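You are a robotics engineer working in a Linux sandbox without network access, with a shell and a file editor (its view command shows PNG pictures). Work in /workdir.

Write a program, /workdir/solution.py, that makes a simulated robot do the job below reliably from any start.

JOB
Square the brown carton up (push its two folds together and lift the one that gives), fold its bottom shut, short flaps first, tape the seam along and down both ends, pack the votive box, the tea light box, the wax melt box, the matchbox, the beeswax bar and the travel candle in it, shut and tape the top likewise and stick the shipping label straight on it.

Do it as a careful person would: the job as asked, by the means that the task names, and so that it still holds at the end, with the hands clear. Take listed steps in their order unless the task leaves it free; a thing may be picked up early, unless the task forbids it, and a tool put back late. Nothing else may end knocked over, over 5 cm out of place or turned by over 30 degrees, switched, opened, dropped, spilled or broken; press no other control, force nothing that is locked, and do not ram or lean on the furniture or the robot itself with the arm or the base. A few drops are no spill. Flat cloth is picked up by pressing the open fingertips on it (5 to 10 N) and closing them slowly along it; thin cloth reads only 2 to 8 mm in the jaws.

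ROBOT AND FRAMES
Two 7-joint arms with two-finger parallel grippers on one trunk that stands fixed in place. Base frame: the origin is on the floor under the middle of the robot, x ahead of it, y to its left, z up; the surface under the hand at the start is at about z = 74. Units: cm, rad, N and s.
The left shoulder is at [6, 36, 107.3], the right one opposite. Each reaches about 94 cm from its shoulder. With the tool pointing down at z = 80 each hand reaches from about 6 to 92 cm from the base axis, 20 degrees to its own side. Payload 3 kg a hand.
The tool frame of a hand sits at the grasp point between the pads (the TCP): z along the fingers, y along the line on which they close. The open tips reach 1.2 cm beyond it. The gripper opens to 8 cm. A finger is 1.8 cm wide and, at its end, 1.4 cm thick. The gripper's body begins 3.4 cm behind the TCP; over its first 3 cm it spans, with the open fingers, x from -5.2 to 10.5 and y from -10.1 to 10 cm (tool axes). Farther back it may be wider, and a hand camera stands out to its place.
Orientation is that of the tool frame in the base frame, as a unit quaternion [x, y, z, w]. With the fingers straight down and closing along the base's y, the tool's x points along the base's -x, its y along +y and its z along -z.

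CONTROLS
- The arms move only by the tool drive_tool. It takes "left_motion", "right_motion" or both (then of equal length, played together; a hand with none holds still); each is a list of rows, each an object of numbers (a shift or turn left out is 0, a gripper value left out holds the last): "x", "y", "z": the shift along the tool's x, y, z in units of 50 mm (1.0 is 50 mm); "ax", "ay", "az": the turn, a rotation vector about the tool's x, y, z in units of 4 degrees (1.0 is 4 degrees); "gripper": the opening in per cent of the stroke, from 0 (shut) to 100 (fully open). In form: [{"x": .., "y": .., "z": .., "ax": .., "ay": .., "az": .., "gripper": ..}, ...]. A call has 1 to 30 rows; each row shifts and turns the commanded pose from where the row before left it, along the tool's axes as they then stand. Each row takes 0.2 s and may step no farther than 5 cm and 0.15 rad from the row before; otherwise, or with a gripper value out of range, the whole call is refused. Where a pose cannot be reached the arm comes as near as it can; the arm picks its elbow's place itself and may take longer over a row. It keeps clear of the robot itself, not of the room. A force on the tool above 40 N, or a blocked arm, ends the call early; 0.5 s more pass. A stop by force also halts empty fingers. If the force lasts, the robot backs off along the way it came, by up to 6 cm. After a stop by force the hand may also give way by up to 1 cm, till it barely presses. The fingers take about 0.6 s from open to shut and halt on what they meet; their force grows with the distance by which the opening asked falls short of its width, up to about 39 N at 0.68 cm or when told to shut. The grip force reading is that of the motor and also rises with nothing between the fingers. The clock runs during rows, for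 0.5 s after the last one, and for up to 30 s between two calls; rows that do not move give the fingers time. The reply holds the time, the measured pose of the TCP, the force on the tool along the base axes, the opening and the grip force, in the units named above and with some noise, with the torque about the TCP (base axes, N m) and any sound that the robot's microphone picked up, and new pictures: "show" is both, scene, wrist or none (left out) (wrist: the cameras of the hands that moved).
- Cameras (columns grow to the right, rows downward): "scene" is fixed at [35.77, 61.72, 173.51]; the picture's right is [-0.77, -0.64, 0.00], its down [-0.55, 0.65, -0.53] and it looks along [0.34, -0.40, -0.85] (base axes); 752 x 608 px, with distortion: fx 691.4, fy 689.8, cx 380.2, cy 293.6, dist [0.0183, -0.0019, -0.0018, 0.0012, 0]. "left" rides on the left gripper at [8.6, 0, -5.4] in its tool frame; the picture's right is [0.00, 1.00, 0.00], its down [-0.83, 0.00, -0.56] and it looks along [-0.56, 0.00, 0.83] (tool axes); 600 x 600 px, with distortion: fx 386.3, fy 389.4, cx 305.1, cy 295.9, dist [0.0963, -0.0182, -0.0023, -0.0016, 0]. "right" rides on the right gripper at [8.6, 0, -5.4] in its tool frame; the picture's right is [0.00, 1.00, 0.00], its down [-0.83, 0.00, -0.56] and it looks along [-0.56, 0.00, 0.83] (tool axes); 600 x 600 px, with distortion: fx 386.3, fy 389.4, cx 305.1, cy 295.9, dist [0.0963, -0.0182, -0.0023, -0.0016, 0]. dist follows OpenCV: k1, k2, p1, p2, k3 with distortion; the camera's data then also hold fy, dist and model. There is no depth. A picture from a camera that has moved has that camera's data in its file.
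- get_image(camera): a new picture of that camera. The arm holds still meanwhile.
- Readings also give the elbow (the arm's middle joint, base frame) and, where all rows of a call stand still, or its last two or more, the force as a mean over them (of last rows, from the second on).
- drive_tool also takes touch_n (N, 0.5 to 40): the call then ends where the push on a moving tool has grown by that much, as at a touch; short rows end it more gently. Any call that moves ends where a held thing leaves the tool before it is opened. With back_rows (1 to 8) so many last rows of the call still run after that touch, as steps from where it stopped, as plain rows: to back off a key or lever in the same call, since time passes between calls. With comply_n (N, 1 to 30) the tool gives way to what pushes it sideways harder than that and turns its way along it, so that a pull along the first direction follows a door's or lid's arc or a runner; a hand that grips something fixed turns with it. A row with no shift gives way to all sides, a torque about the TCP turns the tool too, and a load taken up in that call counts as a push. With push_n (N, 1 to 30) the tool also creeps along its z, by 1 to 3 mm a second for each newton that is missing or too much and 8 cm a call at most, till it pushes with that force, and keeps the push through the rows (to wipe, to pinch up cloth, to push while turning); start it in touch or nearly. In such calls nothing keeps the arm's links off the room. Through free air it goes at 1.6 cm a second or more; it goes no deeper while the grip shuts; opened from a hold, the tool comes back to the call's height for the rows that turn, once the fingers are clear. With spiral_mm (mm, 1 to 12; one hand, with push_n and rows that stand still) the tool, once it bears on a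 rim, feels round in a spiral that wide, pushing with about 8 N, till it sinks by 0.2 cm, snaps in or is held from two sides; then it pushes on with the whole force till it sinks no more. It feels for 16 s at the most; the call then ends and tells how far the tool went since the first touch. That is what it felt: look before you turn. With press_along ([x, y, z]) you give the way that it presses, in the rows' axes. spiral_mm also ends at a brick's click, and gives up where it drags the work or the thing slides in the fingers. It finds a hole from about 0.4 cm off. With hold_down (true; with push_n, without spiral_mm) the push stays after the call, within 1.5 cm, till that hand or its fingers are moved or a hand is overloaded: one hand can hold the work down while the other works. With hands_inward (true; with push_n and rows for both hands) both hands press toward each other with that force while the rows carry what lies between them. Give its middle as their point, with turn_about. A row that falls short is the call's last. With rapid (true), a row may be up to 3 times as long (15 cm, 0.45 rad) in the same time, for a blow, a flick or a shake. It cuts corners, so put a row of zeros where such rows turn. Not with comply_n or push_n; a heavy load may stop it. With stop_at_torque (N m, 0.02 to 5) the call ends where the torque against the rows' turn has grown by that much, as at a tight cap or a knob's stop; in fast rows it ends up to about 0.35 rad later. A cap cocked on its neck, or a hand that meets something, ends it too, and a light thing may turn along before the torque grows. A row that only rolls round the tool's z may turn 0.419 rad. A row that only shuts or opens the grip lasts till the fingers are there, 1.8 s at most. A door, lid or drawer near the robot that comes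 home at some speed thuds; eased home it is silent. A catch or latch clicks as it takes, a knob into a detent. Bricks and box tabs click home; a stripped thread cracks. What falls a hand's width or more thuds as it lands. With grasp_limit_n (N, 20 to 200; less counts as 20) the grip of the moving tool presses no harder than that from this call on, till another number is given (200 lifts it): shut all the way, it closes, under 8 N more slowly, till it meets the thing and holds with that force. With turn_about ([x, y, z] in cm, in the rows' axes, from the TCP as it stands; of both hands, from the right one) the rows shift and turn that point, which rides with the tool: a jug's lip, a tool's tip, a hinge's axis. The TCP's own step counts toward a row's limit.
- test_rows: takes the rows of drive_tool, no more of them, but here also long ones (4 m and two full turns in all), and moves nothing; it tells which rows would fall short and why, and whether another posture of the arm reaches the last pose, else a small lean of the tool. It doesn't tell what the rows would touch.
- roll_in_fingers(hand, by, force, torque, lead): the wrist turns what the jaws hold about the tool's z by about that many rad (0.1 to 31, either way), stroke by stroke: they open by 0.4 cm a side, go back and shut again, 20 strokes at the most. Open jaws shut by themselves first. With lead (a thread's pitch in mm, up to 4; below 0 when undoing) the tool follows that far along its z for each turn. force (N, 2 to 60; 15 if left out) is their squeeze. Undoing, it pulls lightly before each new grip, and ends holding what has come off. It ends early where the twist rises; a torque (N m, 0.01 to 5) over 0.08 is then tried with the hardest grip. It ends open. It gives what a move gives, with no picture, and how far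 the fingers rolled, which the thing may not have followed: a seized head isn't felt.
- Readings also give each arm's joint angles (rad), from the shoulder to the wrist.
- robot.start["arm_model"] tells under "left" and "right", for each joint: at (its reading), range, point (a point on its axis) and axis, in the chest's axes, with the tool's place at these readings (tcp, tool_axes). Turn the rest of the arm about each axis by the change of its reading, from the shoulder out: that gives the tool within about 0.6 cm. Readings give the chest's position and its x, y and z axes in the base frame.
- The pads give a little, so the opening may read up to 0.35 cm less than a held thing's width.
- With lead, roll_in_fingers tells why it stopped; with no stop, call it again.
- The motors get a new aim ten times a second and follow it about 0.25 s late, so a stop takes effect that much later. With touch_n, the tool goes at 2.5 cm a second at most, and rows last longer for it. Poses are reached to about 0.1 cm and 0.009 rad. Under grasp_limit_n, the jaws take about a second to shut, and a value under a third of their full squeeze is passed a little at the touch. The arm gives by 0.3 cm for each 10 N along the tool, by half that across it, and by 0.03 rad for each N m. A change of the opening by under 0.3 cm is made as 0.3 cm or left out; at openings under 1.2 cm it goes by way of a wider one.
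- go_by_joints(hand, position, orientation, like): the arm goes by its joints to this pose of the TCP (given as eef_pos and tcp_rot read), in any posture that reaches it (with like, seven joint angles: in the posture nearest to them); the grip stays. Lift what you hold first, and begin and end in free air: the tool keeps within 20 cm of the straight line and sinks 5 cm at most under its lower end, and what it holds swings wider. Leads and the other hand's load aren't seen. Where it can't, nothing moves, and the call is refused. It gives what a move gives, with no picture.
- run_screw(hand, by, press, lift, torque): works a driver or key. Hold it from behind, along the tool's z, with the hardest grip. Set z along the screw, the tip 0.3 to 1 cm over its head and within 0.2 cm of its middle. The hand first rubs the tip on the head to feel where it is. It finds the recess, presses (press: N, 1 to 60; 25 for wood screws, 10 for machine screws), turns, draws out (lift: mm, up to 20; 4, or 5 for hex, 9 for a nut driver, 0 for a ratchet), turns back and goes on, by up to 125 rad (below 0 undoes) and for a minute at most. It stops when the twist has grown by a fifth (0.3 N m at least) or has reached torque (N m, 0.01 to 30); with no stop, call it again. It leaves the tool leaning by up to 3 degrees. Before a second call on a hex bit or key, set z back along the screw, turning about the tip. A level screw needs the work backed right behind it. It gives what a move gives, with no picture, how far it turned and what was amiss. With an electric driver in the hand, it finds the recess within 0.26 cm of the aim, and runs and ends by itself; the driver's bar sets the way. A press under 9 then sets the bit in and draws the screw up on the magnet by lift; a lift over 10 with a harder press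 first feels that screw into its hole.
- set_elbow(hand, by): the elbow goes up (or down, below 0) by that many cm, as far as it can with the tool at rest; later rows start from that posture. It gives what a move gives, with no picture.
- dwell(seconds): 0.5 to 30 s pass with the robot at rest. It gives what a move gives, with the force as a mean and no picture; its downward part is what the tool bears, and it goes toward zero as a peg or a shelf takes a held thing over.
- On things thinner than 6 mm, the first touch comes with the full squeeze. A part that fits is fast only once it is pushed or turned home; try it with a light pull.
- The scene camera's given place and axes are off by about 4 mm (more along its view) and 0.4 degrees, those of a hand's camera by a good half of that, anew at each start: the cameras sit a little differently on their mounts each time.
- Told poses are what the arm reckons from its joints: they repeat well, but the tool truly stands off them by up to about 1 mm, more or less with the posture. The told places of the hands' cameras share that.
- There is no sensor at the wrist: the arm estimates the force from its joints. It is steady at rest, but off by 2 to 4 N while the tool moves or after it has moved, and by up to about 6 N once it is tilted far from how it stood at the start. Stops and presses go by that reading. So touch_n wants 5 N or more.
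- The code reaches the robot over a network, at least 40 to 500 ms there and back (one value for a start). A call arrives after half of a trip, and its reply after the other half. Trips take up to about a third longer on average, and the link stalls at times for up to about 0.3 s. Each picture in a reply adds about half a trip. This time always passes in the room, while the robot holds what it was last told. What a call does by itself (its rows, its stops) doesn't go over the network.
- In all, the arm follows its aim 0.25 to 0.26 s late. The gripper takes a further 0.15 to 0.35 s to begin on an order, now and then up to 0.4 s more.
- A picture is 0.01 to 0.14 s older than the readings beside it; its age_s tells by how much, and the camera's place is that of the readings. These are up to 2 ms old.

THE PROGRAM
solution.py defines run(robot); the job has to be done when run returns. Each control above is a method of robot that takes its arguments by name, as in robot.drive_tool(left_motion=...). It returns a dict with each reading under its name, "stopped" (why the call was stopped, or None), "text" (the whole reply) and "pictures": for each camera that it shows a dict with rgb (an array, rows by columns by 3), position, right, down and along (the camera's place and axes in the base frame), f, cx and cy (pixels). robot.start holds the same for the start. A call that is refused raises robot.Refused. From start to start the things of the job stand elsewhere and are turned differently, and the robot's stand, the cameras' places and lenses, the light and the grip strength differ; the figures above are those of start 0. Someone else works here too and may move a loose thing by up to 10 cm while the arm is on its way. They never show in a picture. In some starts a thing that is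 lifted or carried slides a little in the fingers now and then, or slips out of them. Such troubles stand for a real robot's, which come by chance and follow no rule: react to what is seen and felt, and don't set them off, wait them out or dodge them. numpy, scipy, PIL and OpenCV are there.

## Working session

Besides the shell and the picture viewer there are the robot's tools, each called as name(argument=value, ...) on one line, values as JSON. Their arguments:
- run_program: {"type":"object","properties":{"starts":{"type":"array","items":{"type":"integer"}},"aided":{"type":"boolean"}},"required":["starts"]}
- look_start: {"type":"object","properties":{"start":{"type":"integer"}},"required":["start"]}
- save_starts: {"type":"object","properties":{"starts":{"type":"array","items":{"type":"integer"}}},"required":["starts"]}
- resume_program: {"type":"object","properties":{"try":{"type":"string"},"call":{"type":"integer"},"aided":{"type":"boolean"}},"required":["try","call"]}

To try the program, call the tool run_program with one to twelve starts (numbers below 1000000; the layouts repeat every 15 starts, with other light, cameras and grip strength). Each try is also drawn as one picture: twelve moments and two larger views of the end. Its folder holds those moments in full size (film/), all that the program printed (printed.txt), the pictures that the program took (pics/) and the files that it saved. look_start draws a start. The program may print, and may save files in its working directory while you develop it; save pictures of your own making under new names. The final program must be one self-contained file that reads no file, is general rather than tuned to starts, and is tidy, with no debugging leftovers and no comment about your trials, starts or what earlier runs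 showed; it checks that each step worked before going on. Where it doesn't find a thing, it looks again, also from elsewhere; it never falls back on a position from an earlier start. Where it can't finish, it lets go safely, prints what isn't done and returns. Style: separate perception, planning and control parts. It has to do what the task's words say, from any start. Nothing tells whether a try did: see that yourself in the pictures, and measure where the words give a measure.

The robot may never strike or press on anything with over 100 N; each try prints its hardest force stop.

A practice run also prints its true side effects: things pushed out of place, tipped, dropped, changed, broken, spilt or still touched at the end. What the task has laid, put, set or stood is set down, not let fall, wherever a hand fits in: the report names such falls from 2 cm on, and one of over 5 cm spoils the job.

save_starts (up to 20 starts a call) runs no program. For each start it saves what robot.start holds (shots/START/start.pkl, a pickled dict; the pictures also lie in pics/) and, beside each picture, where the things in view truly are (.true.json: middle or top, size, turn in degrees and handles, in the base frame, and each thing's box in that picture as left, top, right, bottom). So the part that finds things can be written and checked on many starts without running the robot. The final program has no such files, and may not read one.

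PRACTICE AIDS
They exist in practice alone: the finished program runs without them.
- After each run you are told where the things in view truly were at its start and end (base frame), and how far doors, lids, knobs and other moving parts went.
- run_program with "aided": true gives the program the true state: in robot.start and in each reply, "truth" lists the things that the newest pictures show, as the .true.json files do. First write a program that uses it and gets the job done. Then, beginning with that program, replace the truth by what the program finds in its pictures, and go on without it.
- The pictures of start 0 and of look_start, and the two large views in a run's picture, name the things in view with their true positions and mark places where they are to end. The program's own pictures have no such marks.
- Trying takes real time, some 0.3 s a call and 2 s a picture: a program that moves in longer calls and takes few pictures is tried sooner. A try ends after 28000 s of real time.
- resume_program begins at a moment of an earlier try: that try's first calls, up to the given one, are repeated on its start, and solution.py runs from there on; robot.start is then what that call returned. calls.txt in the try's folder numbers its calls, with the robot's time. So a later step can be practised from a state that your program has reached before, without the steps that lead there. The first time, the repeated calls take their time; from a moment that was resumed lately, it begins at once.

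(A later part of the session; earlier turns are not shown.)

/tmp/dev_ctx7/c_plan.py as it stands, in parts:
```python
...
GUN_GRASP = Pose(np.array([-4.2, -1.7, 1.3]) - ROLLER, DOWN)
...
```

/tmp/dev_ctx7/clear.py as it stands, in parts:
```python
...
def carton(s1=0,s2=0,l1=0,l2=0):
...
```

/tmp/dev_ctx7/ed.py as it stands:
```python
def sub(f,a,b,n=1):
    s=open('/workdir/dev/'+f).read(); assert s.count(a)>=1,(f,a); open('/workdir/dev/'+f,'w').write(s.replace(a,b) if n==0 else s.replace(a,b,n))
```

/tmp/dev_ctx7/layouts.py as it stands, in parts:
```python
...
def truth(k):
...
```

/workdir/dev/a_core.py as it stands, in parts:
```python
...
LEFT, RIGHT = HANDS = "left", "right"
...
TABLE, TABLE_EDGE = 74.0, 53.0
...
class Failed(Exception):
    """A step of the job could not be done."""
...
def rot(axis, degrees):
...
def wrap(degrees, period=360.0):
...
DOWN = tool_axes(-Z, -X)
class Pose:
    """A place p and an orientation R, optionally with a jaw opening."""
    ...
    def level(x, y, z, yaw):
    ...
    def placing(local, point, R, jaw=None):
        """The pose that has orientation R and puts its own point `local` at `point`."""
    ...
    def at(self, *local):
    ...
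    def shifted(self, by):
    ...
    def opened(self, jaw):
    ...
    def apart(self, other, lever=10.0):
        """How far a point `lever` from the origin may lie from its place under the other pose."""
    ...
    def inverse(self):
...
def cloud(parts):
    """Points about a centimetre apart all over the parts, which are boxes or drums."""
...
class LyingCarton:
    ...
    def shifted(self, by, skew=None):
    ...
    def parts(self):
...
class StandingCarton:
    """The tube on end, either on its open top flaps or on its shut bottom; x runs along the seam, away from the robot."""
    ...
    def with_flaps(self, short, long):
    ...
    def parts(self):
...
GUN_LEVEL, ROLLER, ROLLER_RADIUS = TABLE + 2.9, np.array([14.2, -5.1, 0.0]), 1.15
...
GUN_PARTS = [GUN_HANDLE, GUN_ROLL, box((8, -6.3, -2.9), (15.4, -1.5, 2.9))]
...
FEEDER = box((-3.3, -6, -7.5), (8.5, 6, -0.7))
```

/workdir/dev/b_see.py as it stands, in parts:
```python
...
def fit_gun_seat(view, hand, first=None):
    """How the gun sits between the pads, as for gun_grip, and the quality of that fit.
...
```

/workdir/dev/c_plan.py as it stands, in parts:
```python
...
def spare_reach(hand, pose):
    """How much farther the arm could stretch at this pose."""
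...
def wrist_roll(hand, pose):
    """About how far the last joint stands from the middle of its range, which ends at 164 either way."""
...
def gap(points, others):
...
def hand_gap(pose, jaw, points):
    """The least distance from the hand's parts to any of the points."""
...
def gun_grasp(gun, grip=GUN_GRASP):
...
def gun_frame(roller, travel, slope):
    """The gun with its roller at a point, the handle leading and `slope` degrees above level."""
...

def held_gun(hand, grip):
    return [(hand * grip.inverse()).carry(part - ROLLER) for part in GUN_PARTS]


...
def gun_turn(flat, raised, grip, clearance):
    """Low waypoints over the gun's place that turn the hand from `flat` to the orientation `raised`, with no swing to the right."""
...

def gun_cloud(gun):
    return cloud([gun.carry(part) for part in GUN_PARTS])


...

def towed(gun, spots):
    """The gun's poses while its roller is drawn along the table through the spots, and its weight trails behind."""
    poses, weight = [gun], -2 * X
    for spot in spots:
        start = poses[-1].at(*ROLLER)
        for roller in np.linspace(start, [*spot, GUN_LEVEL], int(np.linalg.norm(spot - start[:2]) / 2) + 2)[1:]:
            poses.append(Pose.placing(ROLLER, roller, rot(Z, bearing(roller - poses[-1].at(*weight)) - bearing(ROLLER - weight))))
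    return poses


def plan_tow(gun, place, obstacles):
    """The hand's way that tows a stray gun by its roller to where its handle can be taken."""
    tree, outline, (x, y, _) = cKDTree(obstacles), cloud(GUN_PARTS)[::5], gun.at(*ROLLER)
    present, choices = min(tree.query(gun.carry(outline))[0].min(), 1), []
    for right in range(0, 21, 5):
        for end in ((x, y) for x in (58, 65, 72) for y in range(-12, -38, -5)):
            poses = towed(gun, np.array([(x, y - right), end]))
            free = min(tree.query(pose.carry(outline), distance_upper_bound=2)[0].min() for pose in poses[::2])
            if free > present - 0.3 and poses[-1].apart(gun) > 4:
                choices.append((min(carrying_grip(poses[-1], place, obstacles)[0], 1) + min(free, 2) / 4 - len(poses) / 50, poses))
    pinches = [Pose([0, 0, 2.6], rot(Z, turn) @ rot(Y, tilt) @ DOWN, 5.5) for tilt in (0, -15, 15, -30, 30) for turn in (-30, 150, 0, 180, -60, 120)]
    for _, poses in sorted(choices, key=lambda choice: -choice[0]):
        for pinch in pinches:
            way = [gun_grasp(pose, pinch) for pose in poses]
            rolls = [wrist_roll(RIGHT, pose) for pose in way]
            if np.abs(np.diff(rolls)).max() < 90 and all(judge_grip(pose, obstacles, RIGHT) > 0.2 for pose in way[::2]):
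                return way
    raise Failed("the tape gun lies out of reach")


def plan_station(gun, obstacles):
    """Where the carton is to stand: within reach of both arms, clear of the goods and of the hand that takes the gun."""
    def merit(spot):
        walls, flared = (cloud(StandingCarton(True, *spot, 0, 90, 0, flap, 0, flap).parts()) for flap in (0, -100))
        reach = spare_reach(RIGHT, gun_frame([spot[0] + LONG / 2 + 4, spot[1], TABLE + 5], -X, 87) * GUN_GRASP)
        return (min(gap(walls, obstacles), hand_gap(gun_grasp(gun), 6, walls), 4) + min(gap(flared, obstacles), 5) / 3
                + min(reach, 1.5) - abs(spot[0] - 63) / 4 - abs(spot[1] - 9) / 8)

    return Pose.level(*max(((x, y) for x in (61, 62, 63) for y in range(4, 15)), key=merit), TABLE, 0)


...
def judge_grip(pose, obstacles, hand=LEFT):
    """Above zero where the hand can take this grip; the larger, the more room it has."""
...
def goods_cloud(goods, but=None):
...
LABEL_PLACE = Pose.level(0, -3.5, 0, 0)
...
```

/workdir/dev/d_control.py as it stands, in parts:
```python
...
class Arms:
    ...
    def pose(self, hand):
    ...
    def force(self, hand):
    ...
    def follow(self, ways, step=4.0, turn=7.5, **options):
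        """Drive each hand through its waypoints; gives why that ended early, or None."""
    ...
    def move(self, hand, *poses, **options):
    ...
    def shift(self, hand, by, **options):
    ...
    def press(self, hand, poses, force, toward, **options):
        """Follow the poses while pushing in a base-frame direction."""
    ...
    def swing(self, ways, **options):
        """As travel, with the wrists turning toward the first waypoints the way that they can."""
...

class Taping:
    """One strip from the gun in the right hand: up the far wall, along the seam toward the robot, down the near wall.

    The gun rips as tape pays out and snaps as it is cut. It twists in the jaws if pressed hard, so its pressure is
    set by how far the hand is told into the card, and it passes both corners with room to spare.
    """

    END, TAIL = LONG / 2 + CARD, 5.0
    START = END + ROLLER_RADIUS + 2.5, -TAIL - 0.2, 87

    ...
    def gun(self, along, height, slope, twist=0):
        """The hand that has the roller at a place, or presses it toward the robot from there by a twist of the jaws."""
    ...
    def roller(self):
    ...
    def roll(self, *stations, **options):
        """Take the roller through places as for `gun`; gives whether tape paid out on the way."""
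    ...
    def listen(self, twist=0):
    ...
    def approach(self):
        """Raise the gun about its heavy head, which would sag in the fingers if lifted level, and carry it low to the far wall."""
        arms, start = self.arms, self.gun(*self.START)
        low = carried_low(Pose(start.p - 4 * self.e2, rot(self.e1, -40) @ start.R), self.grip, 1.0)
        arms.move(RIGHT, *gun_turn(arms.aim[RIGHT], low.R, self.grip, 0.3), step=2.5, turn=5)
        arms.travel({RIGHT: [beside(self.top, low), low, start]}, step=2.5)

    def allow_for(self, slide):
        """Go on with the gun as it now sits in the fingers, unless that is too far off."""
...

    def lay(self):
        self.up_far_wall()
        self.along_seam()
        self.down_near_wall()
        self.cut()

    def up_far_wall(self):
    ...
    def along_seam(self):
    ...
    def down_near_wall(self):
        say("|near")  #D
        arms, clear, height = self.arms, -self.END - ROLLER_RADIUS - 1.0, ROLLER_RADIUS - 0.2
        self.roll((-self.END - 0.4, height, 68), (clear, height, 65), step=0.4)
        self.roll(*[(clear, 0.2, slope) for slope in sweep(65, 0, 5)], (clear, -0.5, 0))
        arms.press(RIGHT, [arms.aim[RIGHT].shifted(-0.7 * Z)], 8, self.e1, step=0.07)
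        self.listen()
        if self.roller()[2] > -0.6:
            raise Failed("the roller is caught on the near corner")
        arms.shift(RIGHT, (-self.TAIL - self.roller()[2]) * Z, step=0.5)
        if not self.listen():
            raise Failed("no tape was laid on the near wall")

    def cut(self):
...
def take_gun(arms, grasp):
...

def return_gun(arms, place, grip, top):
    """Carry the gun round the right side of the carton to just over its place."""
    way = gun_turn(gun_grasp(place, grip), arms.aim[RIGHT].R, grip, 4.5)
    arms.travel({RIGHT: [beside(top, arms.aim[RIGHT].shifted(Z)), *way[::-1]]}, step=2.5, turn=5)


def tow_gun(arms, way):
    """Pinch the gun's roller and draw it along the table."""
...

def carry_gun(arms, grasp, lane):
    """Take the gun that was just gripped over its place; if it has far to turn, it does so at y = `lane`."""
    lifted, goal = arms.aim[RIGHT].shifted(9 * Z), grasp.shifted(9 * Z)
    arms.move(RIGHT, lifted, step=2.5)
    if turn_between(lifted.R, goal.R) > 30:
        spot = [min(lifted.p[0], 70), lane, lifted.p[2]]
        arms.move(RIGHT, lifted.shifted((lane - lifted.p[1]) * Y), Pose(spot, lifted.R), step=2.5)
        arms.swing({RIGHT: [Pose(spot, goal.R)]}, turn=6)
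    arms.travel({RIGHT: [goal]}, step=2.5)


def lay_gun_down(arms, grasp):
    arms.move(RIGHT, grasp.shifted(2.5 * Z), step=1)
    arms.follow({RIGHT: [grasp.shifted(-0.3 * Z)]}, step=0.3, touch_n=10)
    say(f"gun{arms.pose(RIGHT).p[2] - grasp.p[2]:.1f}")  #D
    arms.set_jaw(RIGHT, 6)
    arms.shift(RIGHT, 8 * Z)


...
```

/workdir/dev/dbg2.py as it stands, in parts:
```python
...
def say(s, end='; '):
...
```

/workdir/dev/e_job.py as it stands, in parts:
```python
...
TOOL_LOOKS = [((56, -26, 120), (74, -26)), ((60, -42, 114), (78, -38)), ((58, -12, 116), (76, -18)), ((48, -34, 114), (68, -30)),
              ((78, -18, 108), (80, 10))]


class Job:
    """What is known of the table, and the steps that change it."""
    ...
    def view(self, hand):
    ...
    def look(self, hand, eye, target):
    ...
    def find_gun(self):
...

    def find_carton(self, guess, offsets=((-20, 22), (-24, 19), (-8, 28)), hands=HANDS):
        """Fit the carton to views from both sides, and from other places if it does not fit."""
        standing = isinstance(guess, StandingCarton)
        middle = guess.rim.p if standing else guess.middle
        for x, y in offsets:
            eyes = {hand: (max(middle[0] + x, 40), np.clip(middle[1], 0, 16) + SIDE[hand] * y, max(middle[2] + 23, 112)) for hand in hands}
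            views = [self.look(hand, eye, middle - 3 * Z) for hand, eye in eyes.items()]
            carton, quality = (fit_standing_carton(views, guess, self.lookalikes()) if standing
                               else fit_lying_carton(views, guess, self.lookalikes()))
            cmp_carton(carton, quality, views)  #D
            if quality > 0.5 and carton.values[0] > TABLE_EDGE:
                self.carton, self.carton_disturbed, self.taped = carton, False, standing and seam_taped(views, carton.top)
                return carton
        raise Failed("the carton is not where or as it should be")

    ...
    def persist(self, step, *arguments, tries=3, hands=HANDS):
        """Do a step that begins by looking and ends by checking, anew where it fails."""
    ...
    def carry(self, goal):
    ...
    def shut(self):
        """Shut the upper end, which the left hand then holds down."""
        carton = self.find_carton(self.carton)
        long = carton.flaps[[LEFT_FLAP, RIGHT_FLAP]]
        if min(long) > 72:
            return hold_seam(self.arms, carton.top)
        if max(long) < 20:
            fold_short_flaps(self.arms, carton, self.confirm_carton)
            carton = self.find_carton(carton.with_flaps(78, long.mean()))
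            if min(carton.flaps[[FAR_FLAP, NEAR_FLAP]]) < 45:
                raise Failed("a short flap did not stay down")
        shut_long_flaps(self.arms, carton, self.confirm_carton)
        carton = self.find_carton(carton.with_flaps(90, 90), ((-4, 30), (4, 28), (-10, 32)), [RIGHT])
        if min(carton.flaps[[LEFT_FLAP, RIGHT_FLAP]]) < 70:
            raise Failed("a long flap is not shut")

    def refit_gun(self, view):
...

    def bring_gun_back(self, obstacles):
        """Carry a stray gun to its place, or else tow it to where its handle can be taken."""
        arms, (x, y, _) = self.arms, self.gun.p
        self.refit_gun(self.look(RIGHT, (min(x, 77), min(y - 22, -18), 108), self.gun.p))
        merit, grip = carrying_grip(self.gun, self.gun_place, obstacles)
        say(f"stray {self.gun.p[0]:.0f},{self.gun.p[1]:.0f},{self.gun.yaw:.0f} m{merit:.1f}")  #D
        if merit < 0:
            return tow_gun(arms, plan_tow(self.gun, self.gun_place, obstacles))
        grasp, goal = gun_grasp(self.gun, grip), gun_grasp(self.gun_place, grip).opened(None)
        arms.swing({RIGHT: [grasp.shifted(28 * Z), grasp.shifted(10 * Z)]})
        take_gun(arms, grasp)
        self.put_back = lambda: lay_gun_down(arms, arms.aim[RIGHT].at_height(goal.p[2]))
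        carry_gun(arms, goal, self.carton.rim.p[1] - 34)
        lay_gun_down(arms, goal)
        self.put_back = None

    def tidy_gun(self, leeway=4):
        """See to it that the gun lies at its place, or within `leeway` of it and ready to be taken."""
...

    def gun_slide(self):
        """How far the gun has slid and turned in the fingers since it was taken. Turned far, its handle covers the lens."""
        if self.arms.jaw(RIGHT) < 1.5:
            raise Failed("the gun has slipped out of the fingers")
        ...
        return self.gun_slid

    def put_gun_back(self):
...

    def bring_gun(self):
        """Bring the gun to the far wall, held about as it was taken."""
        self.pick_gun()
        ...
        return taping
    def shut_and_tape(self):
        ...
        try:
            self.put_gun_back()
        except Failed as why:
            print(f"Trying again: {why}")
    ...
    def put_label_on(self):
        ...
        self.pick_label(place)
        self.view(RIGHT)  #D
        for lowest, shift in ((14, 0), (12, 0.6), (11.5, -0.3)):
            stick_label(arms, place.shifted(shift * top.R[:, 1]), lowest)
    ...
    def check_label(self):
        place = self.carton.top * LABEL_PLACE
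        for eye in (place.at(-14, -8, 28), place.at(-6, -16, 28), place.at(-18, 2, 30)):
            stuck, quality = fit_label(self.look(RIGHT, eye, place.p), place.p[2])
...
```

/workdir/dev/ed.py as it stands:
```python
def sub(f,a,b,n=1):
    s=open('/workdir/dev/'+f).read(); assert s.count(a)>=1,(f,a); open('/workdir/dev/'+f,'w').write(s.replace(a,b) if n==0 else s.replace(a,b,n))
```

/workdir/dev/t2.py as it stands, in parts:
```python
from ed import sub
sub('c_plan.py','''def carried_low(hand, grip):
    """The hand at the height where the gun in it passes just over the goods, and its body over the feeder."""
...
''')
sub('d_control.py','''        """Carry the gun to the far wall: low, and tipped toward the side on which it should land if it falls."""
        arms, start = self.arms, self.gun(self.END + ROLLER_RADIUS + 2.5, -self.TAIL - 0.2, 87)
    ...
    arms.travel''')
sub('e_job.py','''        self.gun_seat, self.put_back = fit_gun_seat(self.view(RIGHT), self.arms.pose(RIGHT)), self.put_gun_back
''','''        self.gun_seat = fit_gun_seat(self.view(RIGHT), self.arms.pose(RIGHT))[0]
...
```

View /workdir/dev/m.png

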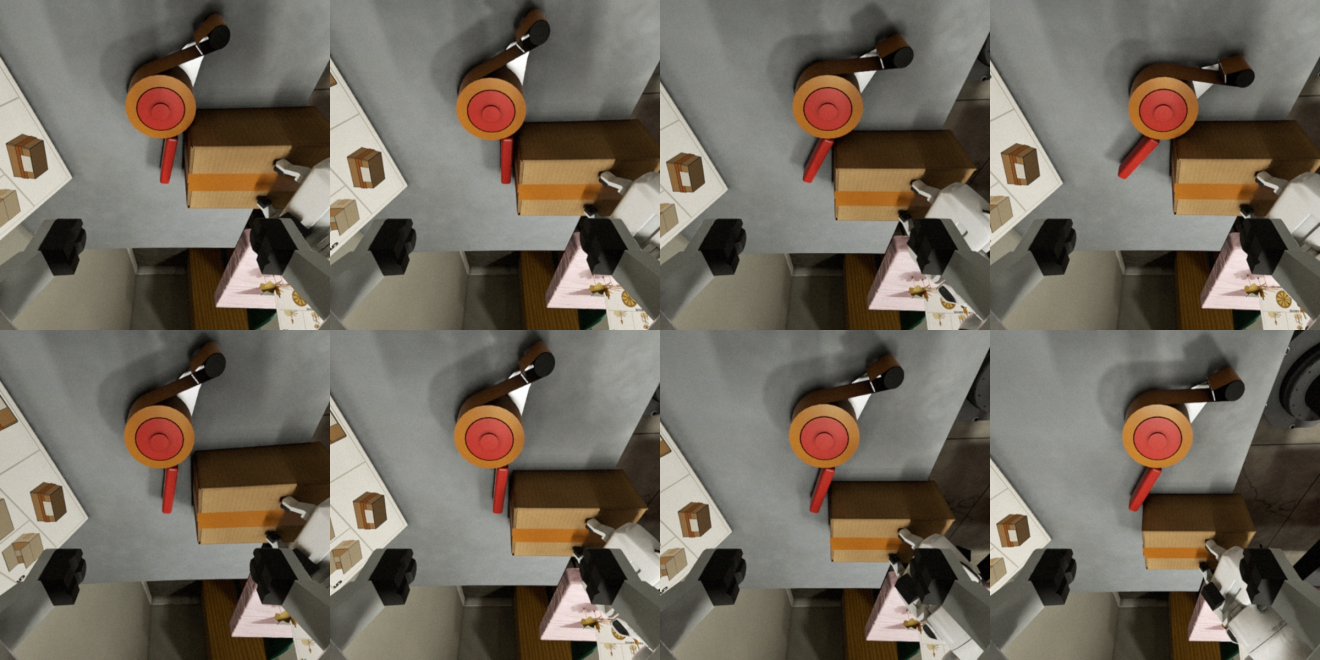

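```bash
cd /workdir/dev; cp -r /workdir/dev /tmp/dev_ctx12 2>/dev/null; cat > t.py <<'E'
from ed import sub
sub('d_control.py','''        arms.press(RIGHT, [arms.aim[RIGHT].shifted(-0.7 * Z)], 8, self.e1, step=0.07)
        self.listen()
        if self.roller()[2] > -0.6:
            raise Failed("the roller is caught on the near corner")
        arms.shift(RIGHT, (-self.TAIL - self.roller()[2]) * Z, step=0.5)
        if not self.listen():
            raise Failed("no tape was laid on the near wall")
''','''        for firmer in (0.15, 0.45, 0.75):
            free = arms.force(RIGHT) @ self.e1  #D
            arms.follow({RIGHT: [self.gun(clear + 2.6, -1.5, 0)]}, step=0.12, touch_n=9)
            self.listen()
            say(f"P{free - arms.force(RIGHT) @ self.e1:.0f}", end=" ")  #D
            if self.roller()[2] > -0.3:
                raise Failed("the roller is caught on the near corner")
            pressed = arms.aim[RIGHT].shifted(firmer * self.e1)
            arms.move(RIGHT, pressed.shifted(-0.4 * Z), pressed.shifted((-self.TAIL - self.roller()[2]) * Z), step=0.5)
            say(f"P{free - arms.force(RIGHT) @ self.e1:.0f}", end=" ")  #D
            if self.listen():
                return
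            self.roll((clear, -self.TAIL, 0), (clear, -0.5, 0), step=1)
        raise Failed("no tape was laid on the near wall")
''')
sub('d_control.py','''    def lay(self):
        self.up_far_wall()
        self.along_seam()
''','''    def finish(self):
        self.along_seam()
''')
sub('d_control.py','''class Taping:
''','''def renew_hold(arms):
    """An overload of either hand ends the left hand's push on the carton."""
    if arms.force(LEFT)[2] < 14:
        say("renew")  #D
        arms.press(LEFT, [arms.aim[LEFT]] * 8, 23, -Z, hold_down=True)


class Taping:
''')
s=open('d_control.py').read(); a=s.index('def carry_gun('); b=s.index('def lay_gun_down(')
open('d_control.py','w').write(s[:a]+s[b:])
sub('d_control.py','''        """Raise the gun about its heavy head, which would sag in the fingers if lifted level, and carry it low to the far wall."""
''','''        """Carry the raised gun low to the far wall."""
''')
sub('d_control.py','''        arms.move(RIGHT, *gun_turn(arms.aim[RIGHT], low.R, self.grip, 0.3), step=2.5, turn=5)
''','')
sub('d_control.py','''def return_gun(''','''def raise_gun(arms):
    """Raise the gun about its heavy head, which would sag in the fingers if lifted level."""
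    arms.move(RIGHT, *gun_turn(arms.aim[RIGHT], GUN_RAISED, GUN_GRASP, 0.3), step=2.5, turn=5)


def return_gun(''')
s=open('c_plan.py').read(); a=s.index('def gun_cloud('); b=s.index('def towed(')
s=s[:a]+'''def gun_room(gun, obstacles):
    """Above zero where the gun can be taken by its handle and raised; the larger, the more room there is."""
    grasp = gun_grasp(gun).opened(6)
    room = min(judge_grip(grasp, obstacles, RIGHT), (85 - abs(wrap(gun.yaw + 40))) / 10)
    if room < 0:
        return room
    way, outline = gun_turn(grasp, GUN_RAISED, GUN_GRASP, 0.3), cloud(GUN_PARTS)[::3] - ROLLER
    return min(room, *(min(gap((hand * GUN_GRASP.inverse()).carry(outline), obstacles), hand_gap(hand, 2, obstacles)) - 1 for hand in way[2:]))


'''+s[b:]
a=s.index('def plan_tow('); b=s.index('def plan_station(')
s=s[:a]+'''def towing_way(poses, obstacles):
    """The hand's way on the roller while the gun goes through these poses, if there is room for one."""
    for tilt in (0, -15, 15, -30, 30):
        for turn in (-30, 150, 0, 180, -60, 120):
            way = [gun_grasp(pose, Pose([0, 0, 2.6], rot(Z, turn) @ rot(Y, tilt) @ DOWN, 5.5)) for pose in poses]
            rolls = [wrist_roll(RIGHT, pose) for pose in way]
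            if np.abs(np.diff(rolls)).max() < 90 and all(judge_grip(pose, obstacles, RIGHT) > 0.2 for pose in way[::-2] + way[:1]):
                return way
    return None


def plan_tow(gun, obstacles):
    """The hand's way that tows a stray gun by its roller to where it can be taken up, rubbing on as little as may be."""
    tree, outline, (x, y, _) = cKDTree(obstacles), cloud(GUN_PARTS)[::3], gun.at(*ROLLER)
    choices = []
    for first in ((x + out, y - right) for out in (0, 6, 12) for right in (0, 6, 12)):
        for end in ((x, y) for x in range(58, 89, 6) for y in range(-8, -45, -6)):
            poses = towed(gun, np.array([first, end]))
            rubbing = sum(max(0, 1.2 - tree.query(pose.carry(outline), distance_upper_bound=2)[0].min()) for pose in poses[3:])
            if poses[-1].apart(gun) > 4 and rubbing < 3 and all(TABLE_EDGE + 5 < pose.p[0] for pose in poses[-3:]):
                choices.append((min(gun_room(poses[-1], obstacles), 0.8) - rubbing - len(poses) / 50, poses))
    for _, poses in sorted(choices, key=lambda choice: -choice[0]):
        way = towing_way(poses, obstacles)
        if way:
            return way
    raise Failed("the tape gun lies out of reach")


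'''+s[b:]
s=s.replace('''def held_gun(''','''GUN_RAISED = rot(X, -40) @ (gun_frame(0 * X, -X, 87) * GUN_GRASP).R


def held_gun(''')
open('c_plan.py','w').write(s)
s=open('e_job.py').read(); a=s.index('    def bring_gun_back('); b=s.index('    def gun_slide(')
s=s[:a]+'''    def free_gun(self):
        """Find the gun; if it has strayed to where it cannot be taken up, tow it clear."""
        obstacles = np.vstack([cloud([*self.carton.parts(), self.feeder]), goods_cloud(self.goods)])
        for _ in range(4):
            self.find_gun()
            if self.gun.apart(self.gun_place) < 3 or gun_room(self.gun, obstacles) > 0:
                return
            x, y, _ = self.gun.p
            self.refit_gun(self.look(RIGHT, (min(x, 77), min(y - 22, -18), 108), self.gun.p))
            say(f"stray {self.gun.p[0]:.0f},{self.gun.p[1]:.0f},{self.gun.yaw:.0f}")  #D
            tow_gun(self.arms, plan_tow(self.gun, obstacles))
        raise Failed("the tape gun cannot be got at")

    def pick_gun(self):
        self.free_gun()
        grasp = gun_grasp(self.gun).opened(8)
        self.arms.swing({RIGHT: [grasp.shifted(28 * Z), grasp.shifted(13 * Z)]})
        self.refit_gun(self.view(RIGHT))
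        take_gun(self.arms, gun_grasp(self.gun).opened(6))
        self.gun_seat = fit_gun_seat(self.view(RIGHT), self.arms.pose(RIGHT))[0]
        self.gun_slid, self.put_back = np.zeros(4), self.put_gun_back
        raise_gun(self.arms)

'''+s[b:]
a=s.index('    def bring_gun(self)'); b=s.index('        try:\n            self.put_gun_back()')
s=s[:a]+'''    def tidy_gun(self):
        """See to it that the gun lies at its place."""
        for _ in range(3):
            self.find_gun()
            if self.gun.apart(self.gun_place) < 4:
                return
            self.pick_gun()
            self.put_gun_back()
        raise Failed("the tape gun does not get back to its place")

    def start_tape(self):
        """Bring the gun to the far wall, held about as it was taken, and tape up that wall."""
        if self.carton_disturbed:
            self.find_carton(self.carton, HELD_LOOKS, [RIGHT])
        self.pick_gun()
        renew_hold(self.arms)
        self.carton_disturbed, taping = True, Taping(self.arms, self.carton.top)
        taping.approach()
        taping.allow_for(self.gun_slide())
        taping.up_far_wall()
        return taping

    def shut_and_tape(self):
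        self.shut()
        self.persist(self.start_tape, tries=5, hands=[RIGHT]).finish()
'''+s[b:]
s=s.replace('''carton.with_flaps(90, 90), ((-4, 30), (4, 28), (-10, 32)), [RIGHT])''','''carton.with_flaps(90, 90), HELD_LOOKS, [RIGHT])''')
s=s.replace('''def find_carton(self, guess, offsets=((-20, 22), (-24, 19), (-8, 28)), hands=HANDS)''','''def find_carton(self, guess, offsets=FREE_LOOKS, hands=HANDS)''')
s=s.replace('''              ((78, -18, 108), (80, 10))]
''','''              ((78, -18, 108), (80, 10))]
# Where the cameras go, ahead of a known carton and to its side, when it stands free and when the left hand is on it.
FREE_LOOKS, HELD_LOOKS = ((-20, 22), (-24, 19), (-8, 28)), ((-4, 30), (4, 28), (-10, 32))
''')
s=s.replace('''        self.view(RIGHT)  #D
        for lowest''','''        renew_hold(arms)
        self.view(RIGHT)  #D
        for lowest''')
s=s.replace('''        place = self.carton.top * LABEL_PLACE
        for eye''','''        place = self.find_carton(self.carton).top * LABEL_PLACE
        for eye''')
open('e_job.py','w').write(s)
E
./rp t.py; python build.py; cat layouts.py x_drop.py
```

```text
2271 lines
import json,glob,numpy as np,cv2,math
def truth(k):
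    T={}
    for f in glob.glob(f'/workdir/shots/{k}/**/*.true.json',recursive=True):
        d=json.load(open(f)); 
        for t in (d['things'] if isinstance(d,dict) else d): T[t['name']]=t
    return T
if __name__=='__main__':
    S=2.6; tiles=[]
    col={'votive':(160,40,140),'tea':(200,110,20),'wax':(40,150,40),'matchbox':(30,30,220),'beeswax':(0,220,240),'travel':(60,160,200),'red':(0,90,255),'label':(60,60,60),'shipping':(255,255,255),'leaflet':(230,230,230)}
    for k in range(15):
        im=np.full((int(75*S),int(135*S),3),170,np.uint8); P=lambda x,y:(int((78-y)*S),int((120-x)*S))
        for y in range(-50,80,10): cv2.line(im,P(45,y),P(120,y),(150,150,150) if y else (90,90,90),1)
        for x in range(50,120,10): cv2.line(im,P(x,-57),P(x,78),(150,150,150),1)
        T=truth(k)
        def box(c,yaw,u0,u1,v0,v1,color,th=-1):
            a=math.radians(yaw); u=np.array([math.cos(a),math.sin(a)]); v=np.array([-u[1],u[0]])
            cv2.drawContours(im,[np.array([P(*(np.array(c[:2])+u*p+v*q)) for p,q in((u0,v0),(u1,v0),(u1,v1),(u0,v1))])],0,color,th)
        c=T['brown carton']; box(c['centre'],c['yaw'],-11,27,-13.1,13.1,(90,130,170),1)
        for n,t in T.items():
            w=n.split()[0]
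            if w=='red':
                box(t['centre'],t['yaw'],-15.3,-2.3,-2.8,-0.6,col[w]); box(t['centre'],t['yaw'],-1.5,9.1,-4.4,6.2,col[w]); box(t['centre'],t['yaw'],9,15.3,-6.2,-2,col[w])
            elif w in col and 'size' in t: s=t['size']; box(t['centre'],t['yaw'],-s[0]/2,s[0]/2,-s[1]/2,s[1]/2,col[w])
        cv2.putText(im,str(k),(3,14),0,0.5,(0,0,0),1); tiles.append(im)
    tiles.append(np.zeros_like(im))
    cv2.imwrite('/workdir/dev/m.png',np.vstack([np.hstack(tiles[i:i+4]) for i in range(0,16,4)]))
DROPS=DBG.get('drops',[])
def approach(self):
    arms, start = self.arms, self.gun(self.END + ROLLER_RADIUS + 2.5, -self.TAIL - 0.2, 87)
    low = carried_low(Pose(start.p - 4 * self.e2, rot(self.e1, -40) @ start.R), self.grip)
    way=gun_turn(arms.aim[RIGHT], low.R, self.grip)+[beside(self.top, low), low, start]
    f=DROPS.pop(0); k=int(f)
    arms.move(RIGHT,*way[:k+1],between(way[k],way[k+1],f-k),step=2.5,turn=5)
    say(f"\nDROP {f} {arms.aim[RIGHT].p.round()}")
    arms.set_jaw(RIGHT,4.5); arms.call('dwell',seconds=1); arms.set_jaw(RIGHT,0)
    raise Failed('dropped')
def run(robot):
    job=Job(robot); restore(job,[(pickle.load(open('/workdir/runs/%s/what%d.pkl'%DBG['resume'],'rb')),)]); Taping.approach=approach
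    DBG['calls']=0; job.feeder=job.find_label().carry(FEEDER); job.find_carton(job.carton.with_flaps(90,90),((-4,30),),[RIGHT])
    for _ in range(len(DROPS)+2):
        if not DROPS: break
        try: job.bring_gun()
        except Failed as why: say('F '+str(why)[:60]); job.let_go([RIGHT])
    try: job.persist(job.tidy_gun,hands=[RIGHT])
    except Failed as why: say('END '+str(why)[:60])
```

```bash
cd /workdir/dev; cat > t_tow.py <<'E'
import time,sys
from c_plan import *
from layouts import truth
rng=np.random.default_rng(int(sys.argv[1])); tot=ok=0
for k in range(int(sys.argv[1]),15,2):
    T=truth(k); g=T['red tape gun']; l=T['shipping label']
    place=Pose.level(*g['centre'],g['yaw']); feeder=Pose.level(*l['centre'],l['yaw']+90).carry(FEEDER)
    st=plan_station(place,cloud([place.carry(p) for p in GUN_PARTS]))
    out=[]
    for up in (False,True):
        c=StandingCarton(up,st.p[0]+0.5,st.p[1]-1,-5,90,90,90,90,90); obs=cloud([*c.parts(),feeder]); tree=cKDTree(obs)
        out.append(f'home{gun_room(place,obs):.1f}')
        n=0
        for _ in range(40):
            if n==3: break
            if n<2: gun=Pose.level(rng.uniform(76,84),rng.uniform(st.p[1]-22,st.p[1]),GUN_LEVEL,rng.uniform(-125,-55))
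            else: gun=Pose.level(rng.uniform(68,80),rng.uniform(place.p[1]-3,place.p[1]+10),GUN_LEVEL,rng.uniform(-70,20))
            if tree.query(cloud([gun.carry(p) for p in GUN_PARTS]))[0].min()<0.6: continue
            n+=1; t=time.time(); s=f'({gun.p[0]:.0f},{gun.p[1]:.0f},{gun.yaw:.0f})'; tot+=1
            for it in range(4):
                if gun_room(gun,obs)>0: s+=f'ok{it}'; ok+=1; break
                try: way=plan_tow(gun,obs)
                except Failed: s+='NOWAY'; break
                roller=gun.p*0+gun.at(*ROLLER); rel=Pose(roller,gun.R).inverse()*way[0]; e=way[-1]*rel.inverse(); gun=Pose.placing(ROLLER,e.p,e.R)
                s+=f'>({gun.p[0]:.0f},{gun.p[1]:.0f},{gun.yaw:.0f})'
            else: s+='FAIL'
            out.append(s+(f' {time.time()-t:.0f}s' if time.time()-t>20 else ''))
    print(k,' '.join(out),flush=True)
print(ok,tot)
E
(timeout 560 ./rp t_tow.py 0 > /tmp/a.txt 2>&1 &  timeout 560 ./rp t_tow.py 1 > /tmp/b.txt 2>&1; wait); cat /tmp/a.txt /tmp/b.txt | sed -E 's/\([-0-9,]+\)ok0/./g; s/\([-0-9,]+\)>\([-0-9,]+\)ok1/+/g'
```

```text
0 home1.0 + (81,2,-87)>(77,-7,-98)>(75,-9,-114)>(77,-7,-97)>(79,-2,-108)FAIL + home1.0 + (84,1,-79)>(81,-12,-91)>(78,-19,-101)>(76,-24,-93)ok3 .
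2 home0.6 (79,-1,-102)>(77,-7,-98)>(75,-9,-114)>(77,-7,-97)>(79,-2,-108)FAIL (81,-7,-98)>(77,-13,-100)>(71,-18,-128)>(70,-18,-93)>(66,-25,-102)FAIL . home0.6 (79,-11,-93)>(73,-20,-107)>(77,-13,-100)>(73,-20,-106)>(77,-13,-99)FAIL (82,-9,-121)>(82,-12,-93)>(83,-11,-73)>(82,-12,-92)>(83,-11,-72)FAIL .
4 home1.0 + + . home1.0 + + .
6 home-0.6 + (79,9,-81)>(76,-0,-94)>(74,-3,-111)>(76,-0,-93)>(74,-2,-110)FAIL (80,-6,-20)NOWAY home1.0 + + .
Traceback (most recent call last):
  File "/workdir/dev/t_tow.py", line 6, in <module>
    T=truth(k); g=T['red tape gun']; l=T['shipping label']
                  ~^^^^^^^^^^^^^^^^
KeyError: 'red tape gun'
1 home0.5 (84,-7,-95)>(71,-18,-129)>(71,-19,-97)>(67,-26,-105)>(69,-18,-91)FAIL (83,-5,-87)>(81,-12,-90)>(81,-10,-118)>(81,-12,-90)>(81,-10,-118)FAIL + home0.5 (80,-11,-97)>(71,-18,-129)>(70,-18,-93)>(66,-25,-102)>(62,-14,-5)FAIL (84,2,-87)>(76,-11,-122)>(77,-13,-97)>(71,-18,-127)>(70,-18,-95)FAIL +
3 home0.5 + (83,5,-92)>(76,-18,-95)>(78,-17,-55)ok2 + home0.5 + + .
5 home0.5 (83,5,-79)>(77,-7,-100)>(75,-9,-116)>(77,-7,-99)>(75,-9,-115)FAIL (77,-6,-103)>(79,-2,-109)>(77,-7,-99)>(75,-9,-115)>(77,-7,-98)FAIL (77,-14,-31)NOWAY home0.5 (79,-2,-111)>(77,-7,-99)>(75,-9,-115)>(77,-7,-98)>(75,-9,-114)FAIL (84,-9,-107)>(71,-19,-131)>(66,-25,-104)>(63,-13,-8)ok3 .
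7 home1.0 + (79,1,-93)>(77,-7,-97)>(79,-2,-108)>(77,-7,-98)>(75,-9,-114)FAIL . home1.0 (79,-4,-99)>(75,-9,-115)>(77,-7,-97)>(79,-2,-108)>(77,-7,-98)FAIL (77,-10,-105)>(76,-10,-120)>(77,-13,-97)>(75,-19,-42)ok3 +
Traceback (most recent call last):
  File "/workdir/dev/t_tow.py", line 6, in <module>
    T=truth(k); g=T['red tape gun']; l=T['shipping label']
                  ~^^^^^^^^^^^^^^^^
KeyError: 'red tape gun'
```

```bash
cd /workdir/dev; cat > t.py <<'E'
from c_plan import *
from layouts import truth
k=7
T=truth(k); g=T['red tape gun']; l=T['shipping label']; print(g['centre'],g['yaw'],l['centre'],l['yaw'])
place=Pose.level(*g['centre'],g['yaw']); feeder=Pose.level(*l['centre'],l['yaw']).carry(FEEDER)
print(feeder.min(0),feeder.max(0))
c=StandingCarton(False,63.5,7,-5,90,90,90,90,90); obstacles=cloud([*c.parts(),feeder])
gun=Pose.level(79,1,GUN_LEVEL,-93)
tree, outline, (x, y, _) = cKDTree(obstacles), cloud(GUN_PARTS)[::3], gun.at(*ROLLER)
ch=[]
for first in ((x + out, y - right) for out in (0, 6, 12) for right in (0, 6, 12)):
    for end in ((x, y) for x in range(58, 89, 6) for y in range(-8, -45, -6)):
        poses = towed(gun, np.array([first, end]))
        rubbing = sum(max(0, 1.2 - tree.query(pose.carry(outline), distance_upper_bound=2)[0].min()) for pose in poses[3:])
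        if rubbing<3: r=gun_room(poses[-1],obstacles); ch.append((min(r,.8)-rubbing-len(poses)/50,r,rubbing,first,end,poses))
for m,r,rub,first,end,poses in sorted(ch,key=lambda c:-c[0])[:14]:
    e=poses[-1]; print(f'{m:.1f} room{r:.1f} rub{rub:.1f}',np.round(first),end,e.p[:2].round(),round(e.yaw),towing_way(poses,obstacles) is not None)
E
./rp t.py; grep -n "def fit_label" -A22 b_see.py | head -40
```

```text
[73.4, -29.6, 76.9] 4.0 [77.3, -46.3, 81.5] -115.0
[ 68.26989805 -56.53932576  74.        ] [ 84.13248699 -40.77347473  80.8       ]
-1.3 room-1.1 rub0.1 [ 73. -13.] (70, -14) [78. -1.] -101 True
-2.4 room-1.5 rub0.9 [ 73. -13.] (76, -14) [79.  1.] -83 True
-2.8 room-1.4 rub1.3 [ 73. -19.] (70, -14) [78. -1.] -104 True
-3.4 room-0.7 rub2.5 [ 73. -13.] (64, -14) [75. -3.] -116 True
-4.1 room-3.8 rub0.2 [ 73. -13.] (76, -8) [81.  6.] -89 True
-5.1 room-3.4 rub1.5 [ 73. -13.] (70, -8) [80.  3.] -111 True
-5.5 room-3.4 rub2.0 [ 73. -19.] (64, -14) [76. -5.] -122 True
-7.0 room-4.0 rub2.9 [ 73. -13.] (76, -20) [78. -5.] -79 True
-7.4 room-4.5 rub2.8 [ 73. -19.] (70, -20) [77. -6.] -96 True
-7.6 room-4.5 rub3.0 [ 73. -19.] (76, -20) [78. -5.] -77 True
-7.6 room-5.0 rub2.5 [ 73. -13.] (70, -20) [76. -6.] -94 True
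338:def fit_label(view, level=LABEL_LEVEL):
339-    """The label, as the patch of its size that is much whiter than what lies around it."""
340-    best, whiteness = (None, 0.0), view.value * (1 - view.saturation)
341-
342-    def model(values):
343-        return [Pose.level(*values[:2], level, values[2]).carry(LABEL)]
344-
345-    for brightness in (1.35, 1.2, 1.1, 1.55, 0.95):
346-        bright = (view.value > brightness) & (view.saturation < 0.22) & view.over_table(level) & ~view.hidden
347-        for outline in blobs(grown(grown(grown(grown(bright, -1), 1), 6), -6), 1500)[:4]:
348-            mask = view.fill([outline])
349-            x, y, _ = view.middle(mask, level)
350-            size = mask.sum() / (view.draw(model([x, y, 0])).sum() + 1)
351-            if not 0.6 < size < 1.4 or np.median(whiteness[grown(mask, 8) & ~grown(mask, 3)]) > 0.65 * np.median(whiteness[mask]):
352-                continue
353-            sighting = Sighting(view, mask)
354-            for yaw in (-30, 30):
355-                values, share = fit(model, [x, y, yaw], [3, 3, 60], [sighting], (1.0, 0.5, 0.25, 0.12))
356-                label = Pose.level(*values[:2], level, wrap(values[2], 180))
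357-                best = max(best, (label, share * sighting.overlap(model(values))), key=lambda result: result[1])
358-        if best[1] > 0.85:
359-            break
360-    return best
```

```bash
cd /workdir/dev; cat > t.py <<'E'
from ed import sub
s=open('c_plan.py').read(); a=s.index('def plan_tow('); b=s.index('def plan_station(')
s=s[:a]+'''def plan_tow(gun, obstacles):
    """The hand's way that tows a stray gun by its roller to where it can be taken up, or else into the open.

    Its handle may slide along a wall on the way, but its head would hook on a corner.
    """
    tree, handle, head, (x, y, _) = cKDTree(obstacles), cloud(GUN_PARTS[:1])[::3], cloud(GUN_PARTS[1:])[::3], gun.at(*ROLLER)

    def room(pose, part):
        return min(tree.query(pose.carry(part), distance_upper_bound=5)[0].min(), 5)

    choices = []
    for first in ((x + out, y - right) for out in (0, 4, 8, 12) for right in (0, 6, 12, 18)):
        for end in ((x, y) for x in range(58, 89, 6) for y in range(-8, -45, -6)):
            poses = towed(gun, np.array([first, end]))
            rubbing = sum(max(0, 1 - room(pose, head)) + max(0, 1 - room(pose, handle)) / 6 for pose in poses[3:])
            if poses[-1].apart(gun) > 6 and rubbing < 2 and poses[-1].p[0] > TABLE_EDGE + 6:
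                ready = gun_room(poses[-1], obstacles)
                merit = 3 + min(ready, 0.8) if ready > 0.2 else (room(poses[-1], head) + room(poses[-1], handle)) / 5
                choices.append((merit - rubbing - len(poses) / 50, poses))
    for _, poses in sorted(choices, key=lambda choice: -choice[0]):
        way = towing_way(poses, obstacles)
        if way:
            return way
    raise Failed("the tape gun lies out of reach")


'''+s[b:]
open('c_plan.py','w').write(s)
sub('c_plan.py','''    return min(room, *(min(gap((hand * GUN_GRASP.inverse()).carry(outline), obstacles), hand_gap(hand, 2, obstacles)) - 1 for hand in way[2:]))''',
'''    return min(room, *(min(gap((hand * GUN_GRASP.inverse()).carry(outline), obstacles) - 1, hand_gap(hand, 2, obstacles) - 0.4) for hand in way[2:]))''')
sub('t_tow.py',"T=truth(k); g=","T=truth(k)\n    if 'red tape gun' not in T or 'shipping label' not in T: continue\n    g=")
E
./rp t.py
(timeout 570 ./rp t_tow.py 0 > /tmp/a.txt 2>&1 &  timeout 570 ./rp t_tow.py 1 > /tmp/b.txt 2>&1; wait); cat /tmp/a.txt /tmp/b.txt | sed -E 's/\([-0-9,]+\)ok0/./g; s/\([-0-9,]+\)>\([-0-9,]+\)ok1/+/g'
```

```text
0 home1.0 + + + home1.0 + + .
2 home0.6 (79,-1,-102)>(83,6,-96)>(82,0,-92)>(83,7,-75)>(82,-6,-93)FAIL (81,-7,-98)>(83,-1,-100)>(87,6,-88)>(86,1,-84)>(87,6,-89)FAIL . home0.6 (79,-11,-93)>(76,-11,-126)>(80,-9,-111)>(82,-6,-126)>(80,-9,-112)FAIL (82,-9,-121)>(79,-10,-144)>(84,-8,-137)>(78,-10,-144)>(84,-8,-136)FAIL .
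4 home1.0 + + . home1.0 + + .
6 home-0.6 + + (80,-6,-20)NOWAY home1.0 + + .
10 home0.5 (83,-3,-101)>(80,-9,-111)>(83,-6,-126)>(80,-9,-112)>(83,-6,-127)FAIL (84,-7,-112)>(89,-0,-96)>(86,-3,-113)>(82,-6,-126)>(80,-9,-112)FAIL (79,-12,-10)NOWAY 40s home0.5 (84,6,-73)>(83,-6,-96)>(80,-9,-113)>(76,-12,-126)>(80,-9,-112)FAIL (83,-9,-115)>(87,-4,-119)>(83,-7,-130)>(78,-9,-139)>(83,-6,-130)FAIL (73,-10,-19)>(68,-8,-4)>(75,-12,-10)ok2
20 30
1 home0.5 (84,-7,-95)>(81,-10,-116)>(77,-12,-129)>(72,-14,-138)>(77,-12,-128)FAIL (83,-5,-87)>(84,-1,-101)>(82,-6,-93)>(80,-8,-110)>(82,-5,-125)FAIL + home0.5 (80,-11,-97)>(82,-6,-93)>(84,-1,-101)>(82,-6,-93)>(80,-8,-110)FAIL (84,2,-87)>(85,7,-81)>(82,-6,-93)>(84,-1,-102)>(82,-6,-93)FAIL (71,-20,17)>(68,-20,43)>(73,-19,17)ok2
3 home0.5 + + + home0.5 + + .
5 home0.5 (83,5,-79)>(80,-8,-109)>(84,-1,-104)>(82,-6,-95)>(80,-9,-112)FAIL (77,-6,-103)>(83,5,-100)>(82,-0,-94)>(84,7,-79)>(82,-6,-95)FAIL (77,-14,-31)NOWAY home0.5 (79,-2,-111)>(84,7,-77)>(82,-6,-94)>(80,-9,-111)>(83,-6,-126)FAIL (84,-9,-107)>(87,-4,-120)>(83,-7,-131)>(78,-9,-140)>(83,-6,-130)FAIL 20s .
7 home1.0 + + . home1.0 + + +
11 home0.5 (84,3,-70)>(83,-1,-100)>(87,6,-88)>(85,1,-83)>(87,6,-88)FAIL (82,-3,-120)>(84,-1,-101)>(82,-6,-93)>(80,-8,-110)>(82,-5,-125)FAIL . home0.5 + (84,-5,-104)>(80,-9,-113)>(77,-12,-127)>(77,-15,-24)ok3 (78,-25,-4)>(73,-24,34)>(67,-24,13)ok2
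19 30
```

```bash
cd /workdir/dev; cat > t.py <<'E'
from c_plan import *
from layouts import truth
for k in (5,1,2):
    T=truth(k); g=T['red tape gun']; l=T['shipping label']
    place=Pose.level(*g['centre'],g['yaw']); feeder=Pose.level(*l['centre'],l['yaw']+90).carry(FEEDER)
    st=plan_station(place,cloud([place.carry(p) for p in GUN_PARTS])); print(k,g['centre'],g['yaw'],l['centre'],st.p)
    c=StandingCarton(False,st.p[0]+0.5,st.p[1]-1,-5,90,90,90,90,90); ob=cloud([*c.parts(),feeder]); cc=cloud(c.parts()); ff=cloud([feeder])
    for v in ((77,-14,-31),(82,-6,-93),(80,-9,-111),(84,-9,-75),(82,-10,-55),(76,-12,-126)):
        gun=Pose.level(v[0],v[1],GUN_LEVEL,v[2]); grasp=gun_grasp(gun).opened(6)
        way, outline = gun_turn(grasp, GUN_RAISED, GUN_GRASP, 0.3), cloud(GUN_PARTS)[::3] - ROLLER
        print(v,f'grip{judge_grip(grasp,ob,RIGHT):.1f} reach{spare_reach(RIGHT,grasp):.1f} roll{wrist_roll(RIGHT,grasp):.0f}',*[f"gun{min(gap((h*GUN_GRASP.inverse()).carry(outline),o) for h in way[2:]):.1f} hand{min(hand_gap(h,2,o) for h in way[2:]):.1f}" for o in (cc,ff)])
E
./rp t.py
```

```text
5 [73.9, -19.1, 76.9] 10.0 [77.5, -34.0, 81.5] [63.  8. 74.]
(77, -14, -31) grip1.0 reach9.2 roll-95 gun0.4 hand3.3 gun0.9 hand9.0
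(82, -6, -93) grip-1.5 reach-2.5 roll-163 gun0.1 hand-2.2 gun6.8 hand99.0
(80, -9, -111) grip-1.2 reach-0.8 roll-179 gun0.2 hand-1.5 gun6.2 hand99.0
(84, -9, -75) grip-1.2 reach-1.7 roll-142 gun0.1 hand-0.7 gun2.8 hand99.0
(82, -10, -55) grip-1.2 reach1.9 roll-122 gun0.2 hand-0.8 gun2.0 hand99.0
(76, -12, -126) grip-1.9 reach3.0 roll167 gun0.2 hand-0.7 gun6.1 hand99.0
1 [73.9, -19.1, 76.9] 10.0 [77.5, -34.0, 81.5] [63.  8. 74.]
(77, -14, -31) grip1.0 reach9.2 roll-95 gun0.4 hand3.3 gun0.9 hand9.0
(82, -6, -93) grip-1.5 reach-2.5 roll-163 gun0.1 hand-2.2 gun6.8 hand99.0
(80, -9, -111) grip-1.2 reach-0.8 roll-179 gun0.2 hand-1.5 gun6.2 hand99.0
(84, -9, -75) grip-1.2 reach-1.7 roll-142 gun0.1 hand-0.7 gun2.8 hand99.0
(82, -10, -55) grip-1.2 reach1.9 roll-122 gun0.2 hand-0.8 gun2.0 hand99.0
(76, -12, -126) grip-1.9 reach3.0 roll167 gun0.2 hand-0.7 gun6.1 hand99.0
2 [74.2, -17.2, 76.9] 14.0 [76.7, -35.9, 81.5] [63.  8. 74.]
(77, -14, -31) grip1.0 reach9.2 roll-95 gun0.4 hand3.3 gun2.4 hand10.0
(82, -6, -93) grip-1.5 reach-2.5 roll-163 gun0.1 hand-2.2 gun8.7 hand99.0
(80, -9, -111) grip-1.2 reach-0.8 roll-179 gun0.2 hand-1.5 gun7.8 hand99.0
(84, -9, -75) grip-1.2 reach-1.7 roll-142 gun0.1 hand-0.7 gun4.6 hand99.0
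(82, -10, -55) grip-1.2 reach1.9 roll-122 gun0.2 hand-0.8 gun3.6 hand99.0
(76, -12, -126) grip-1.9 reach3.0 roll167 gun0.2 hand-0.7 gun7.3 hand99.0
```

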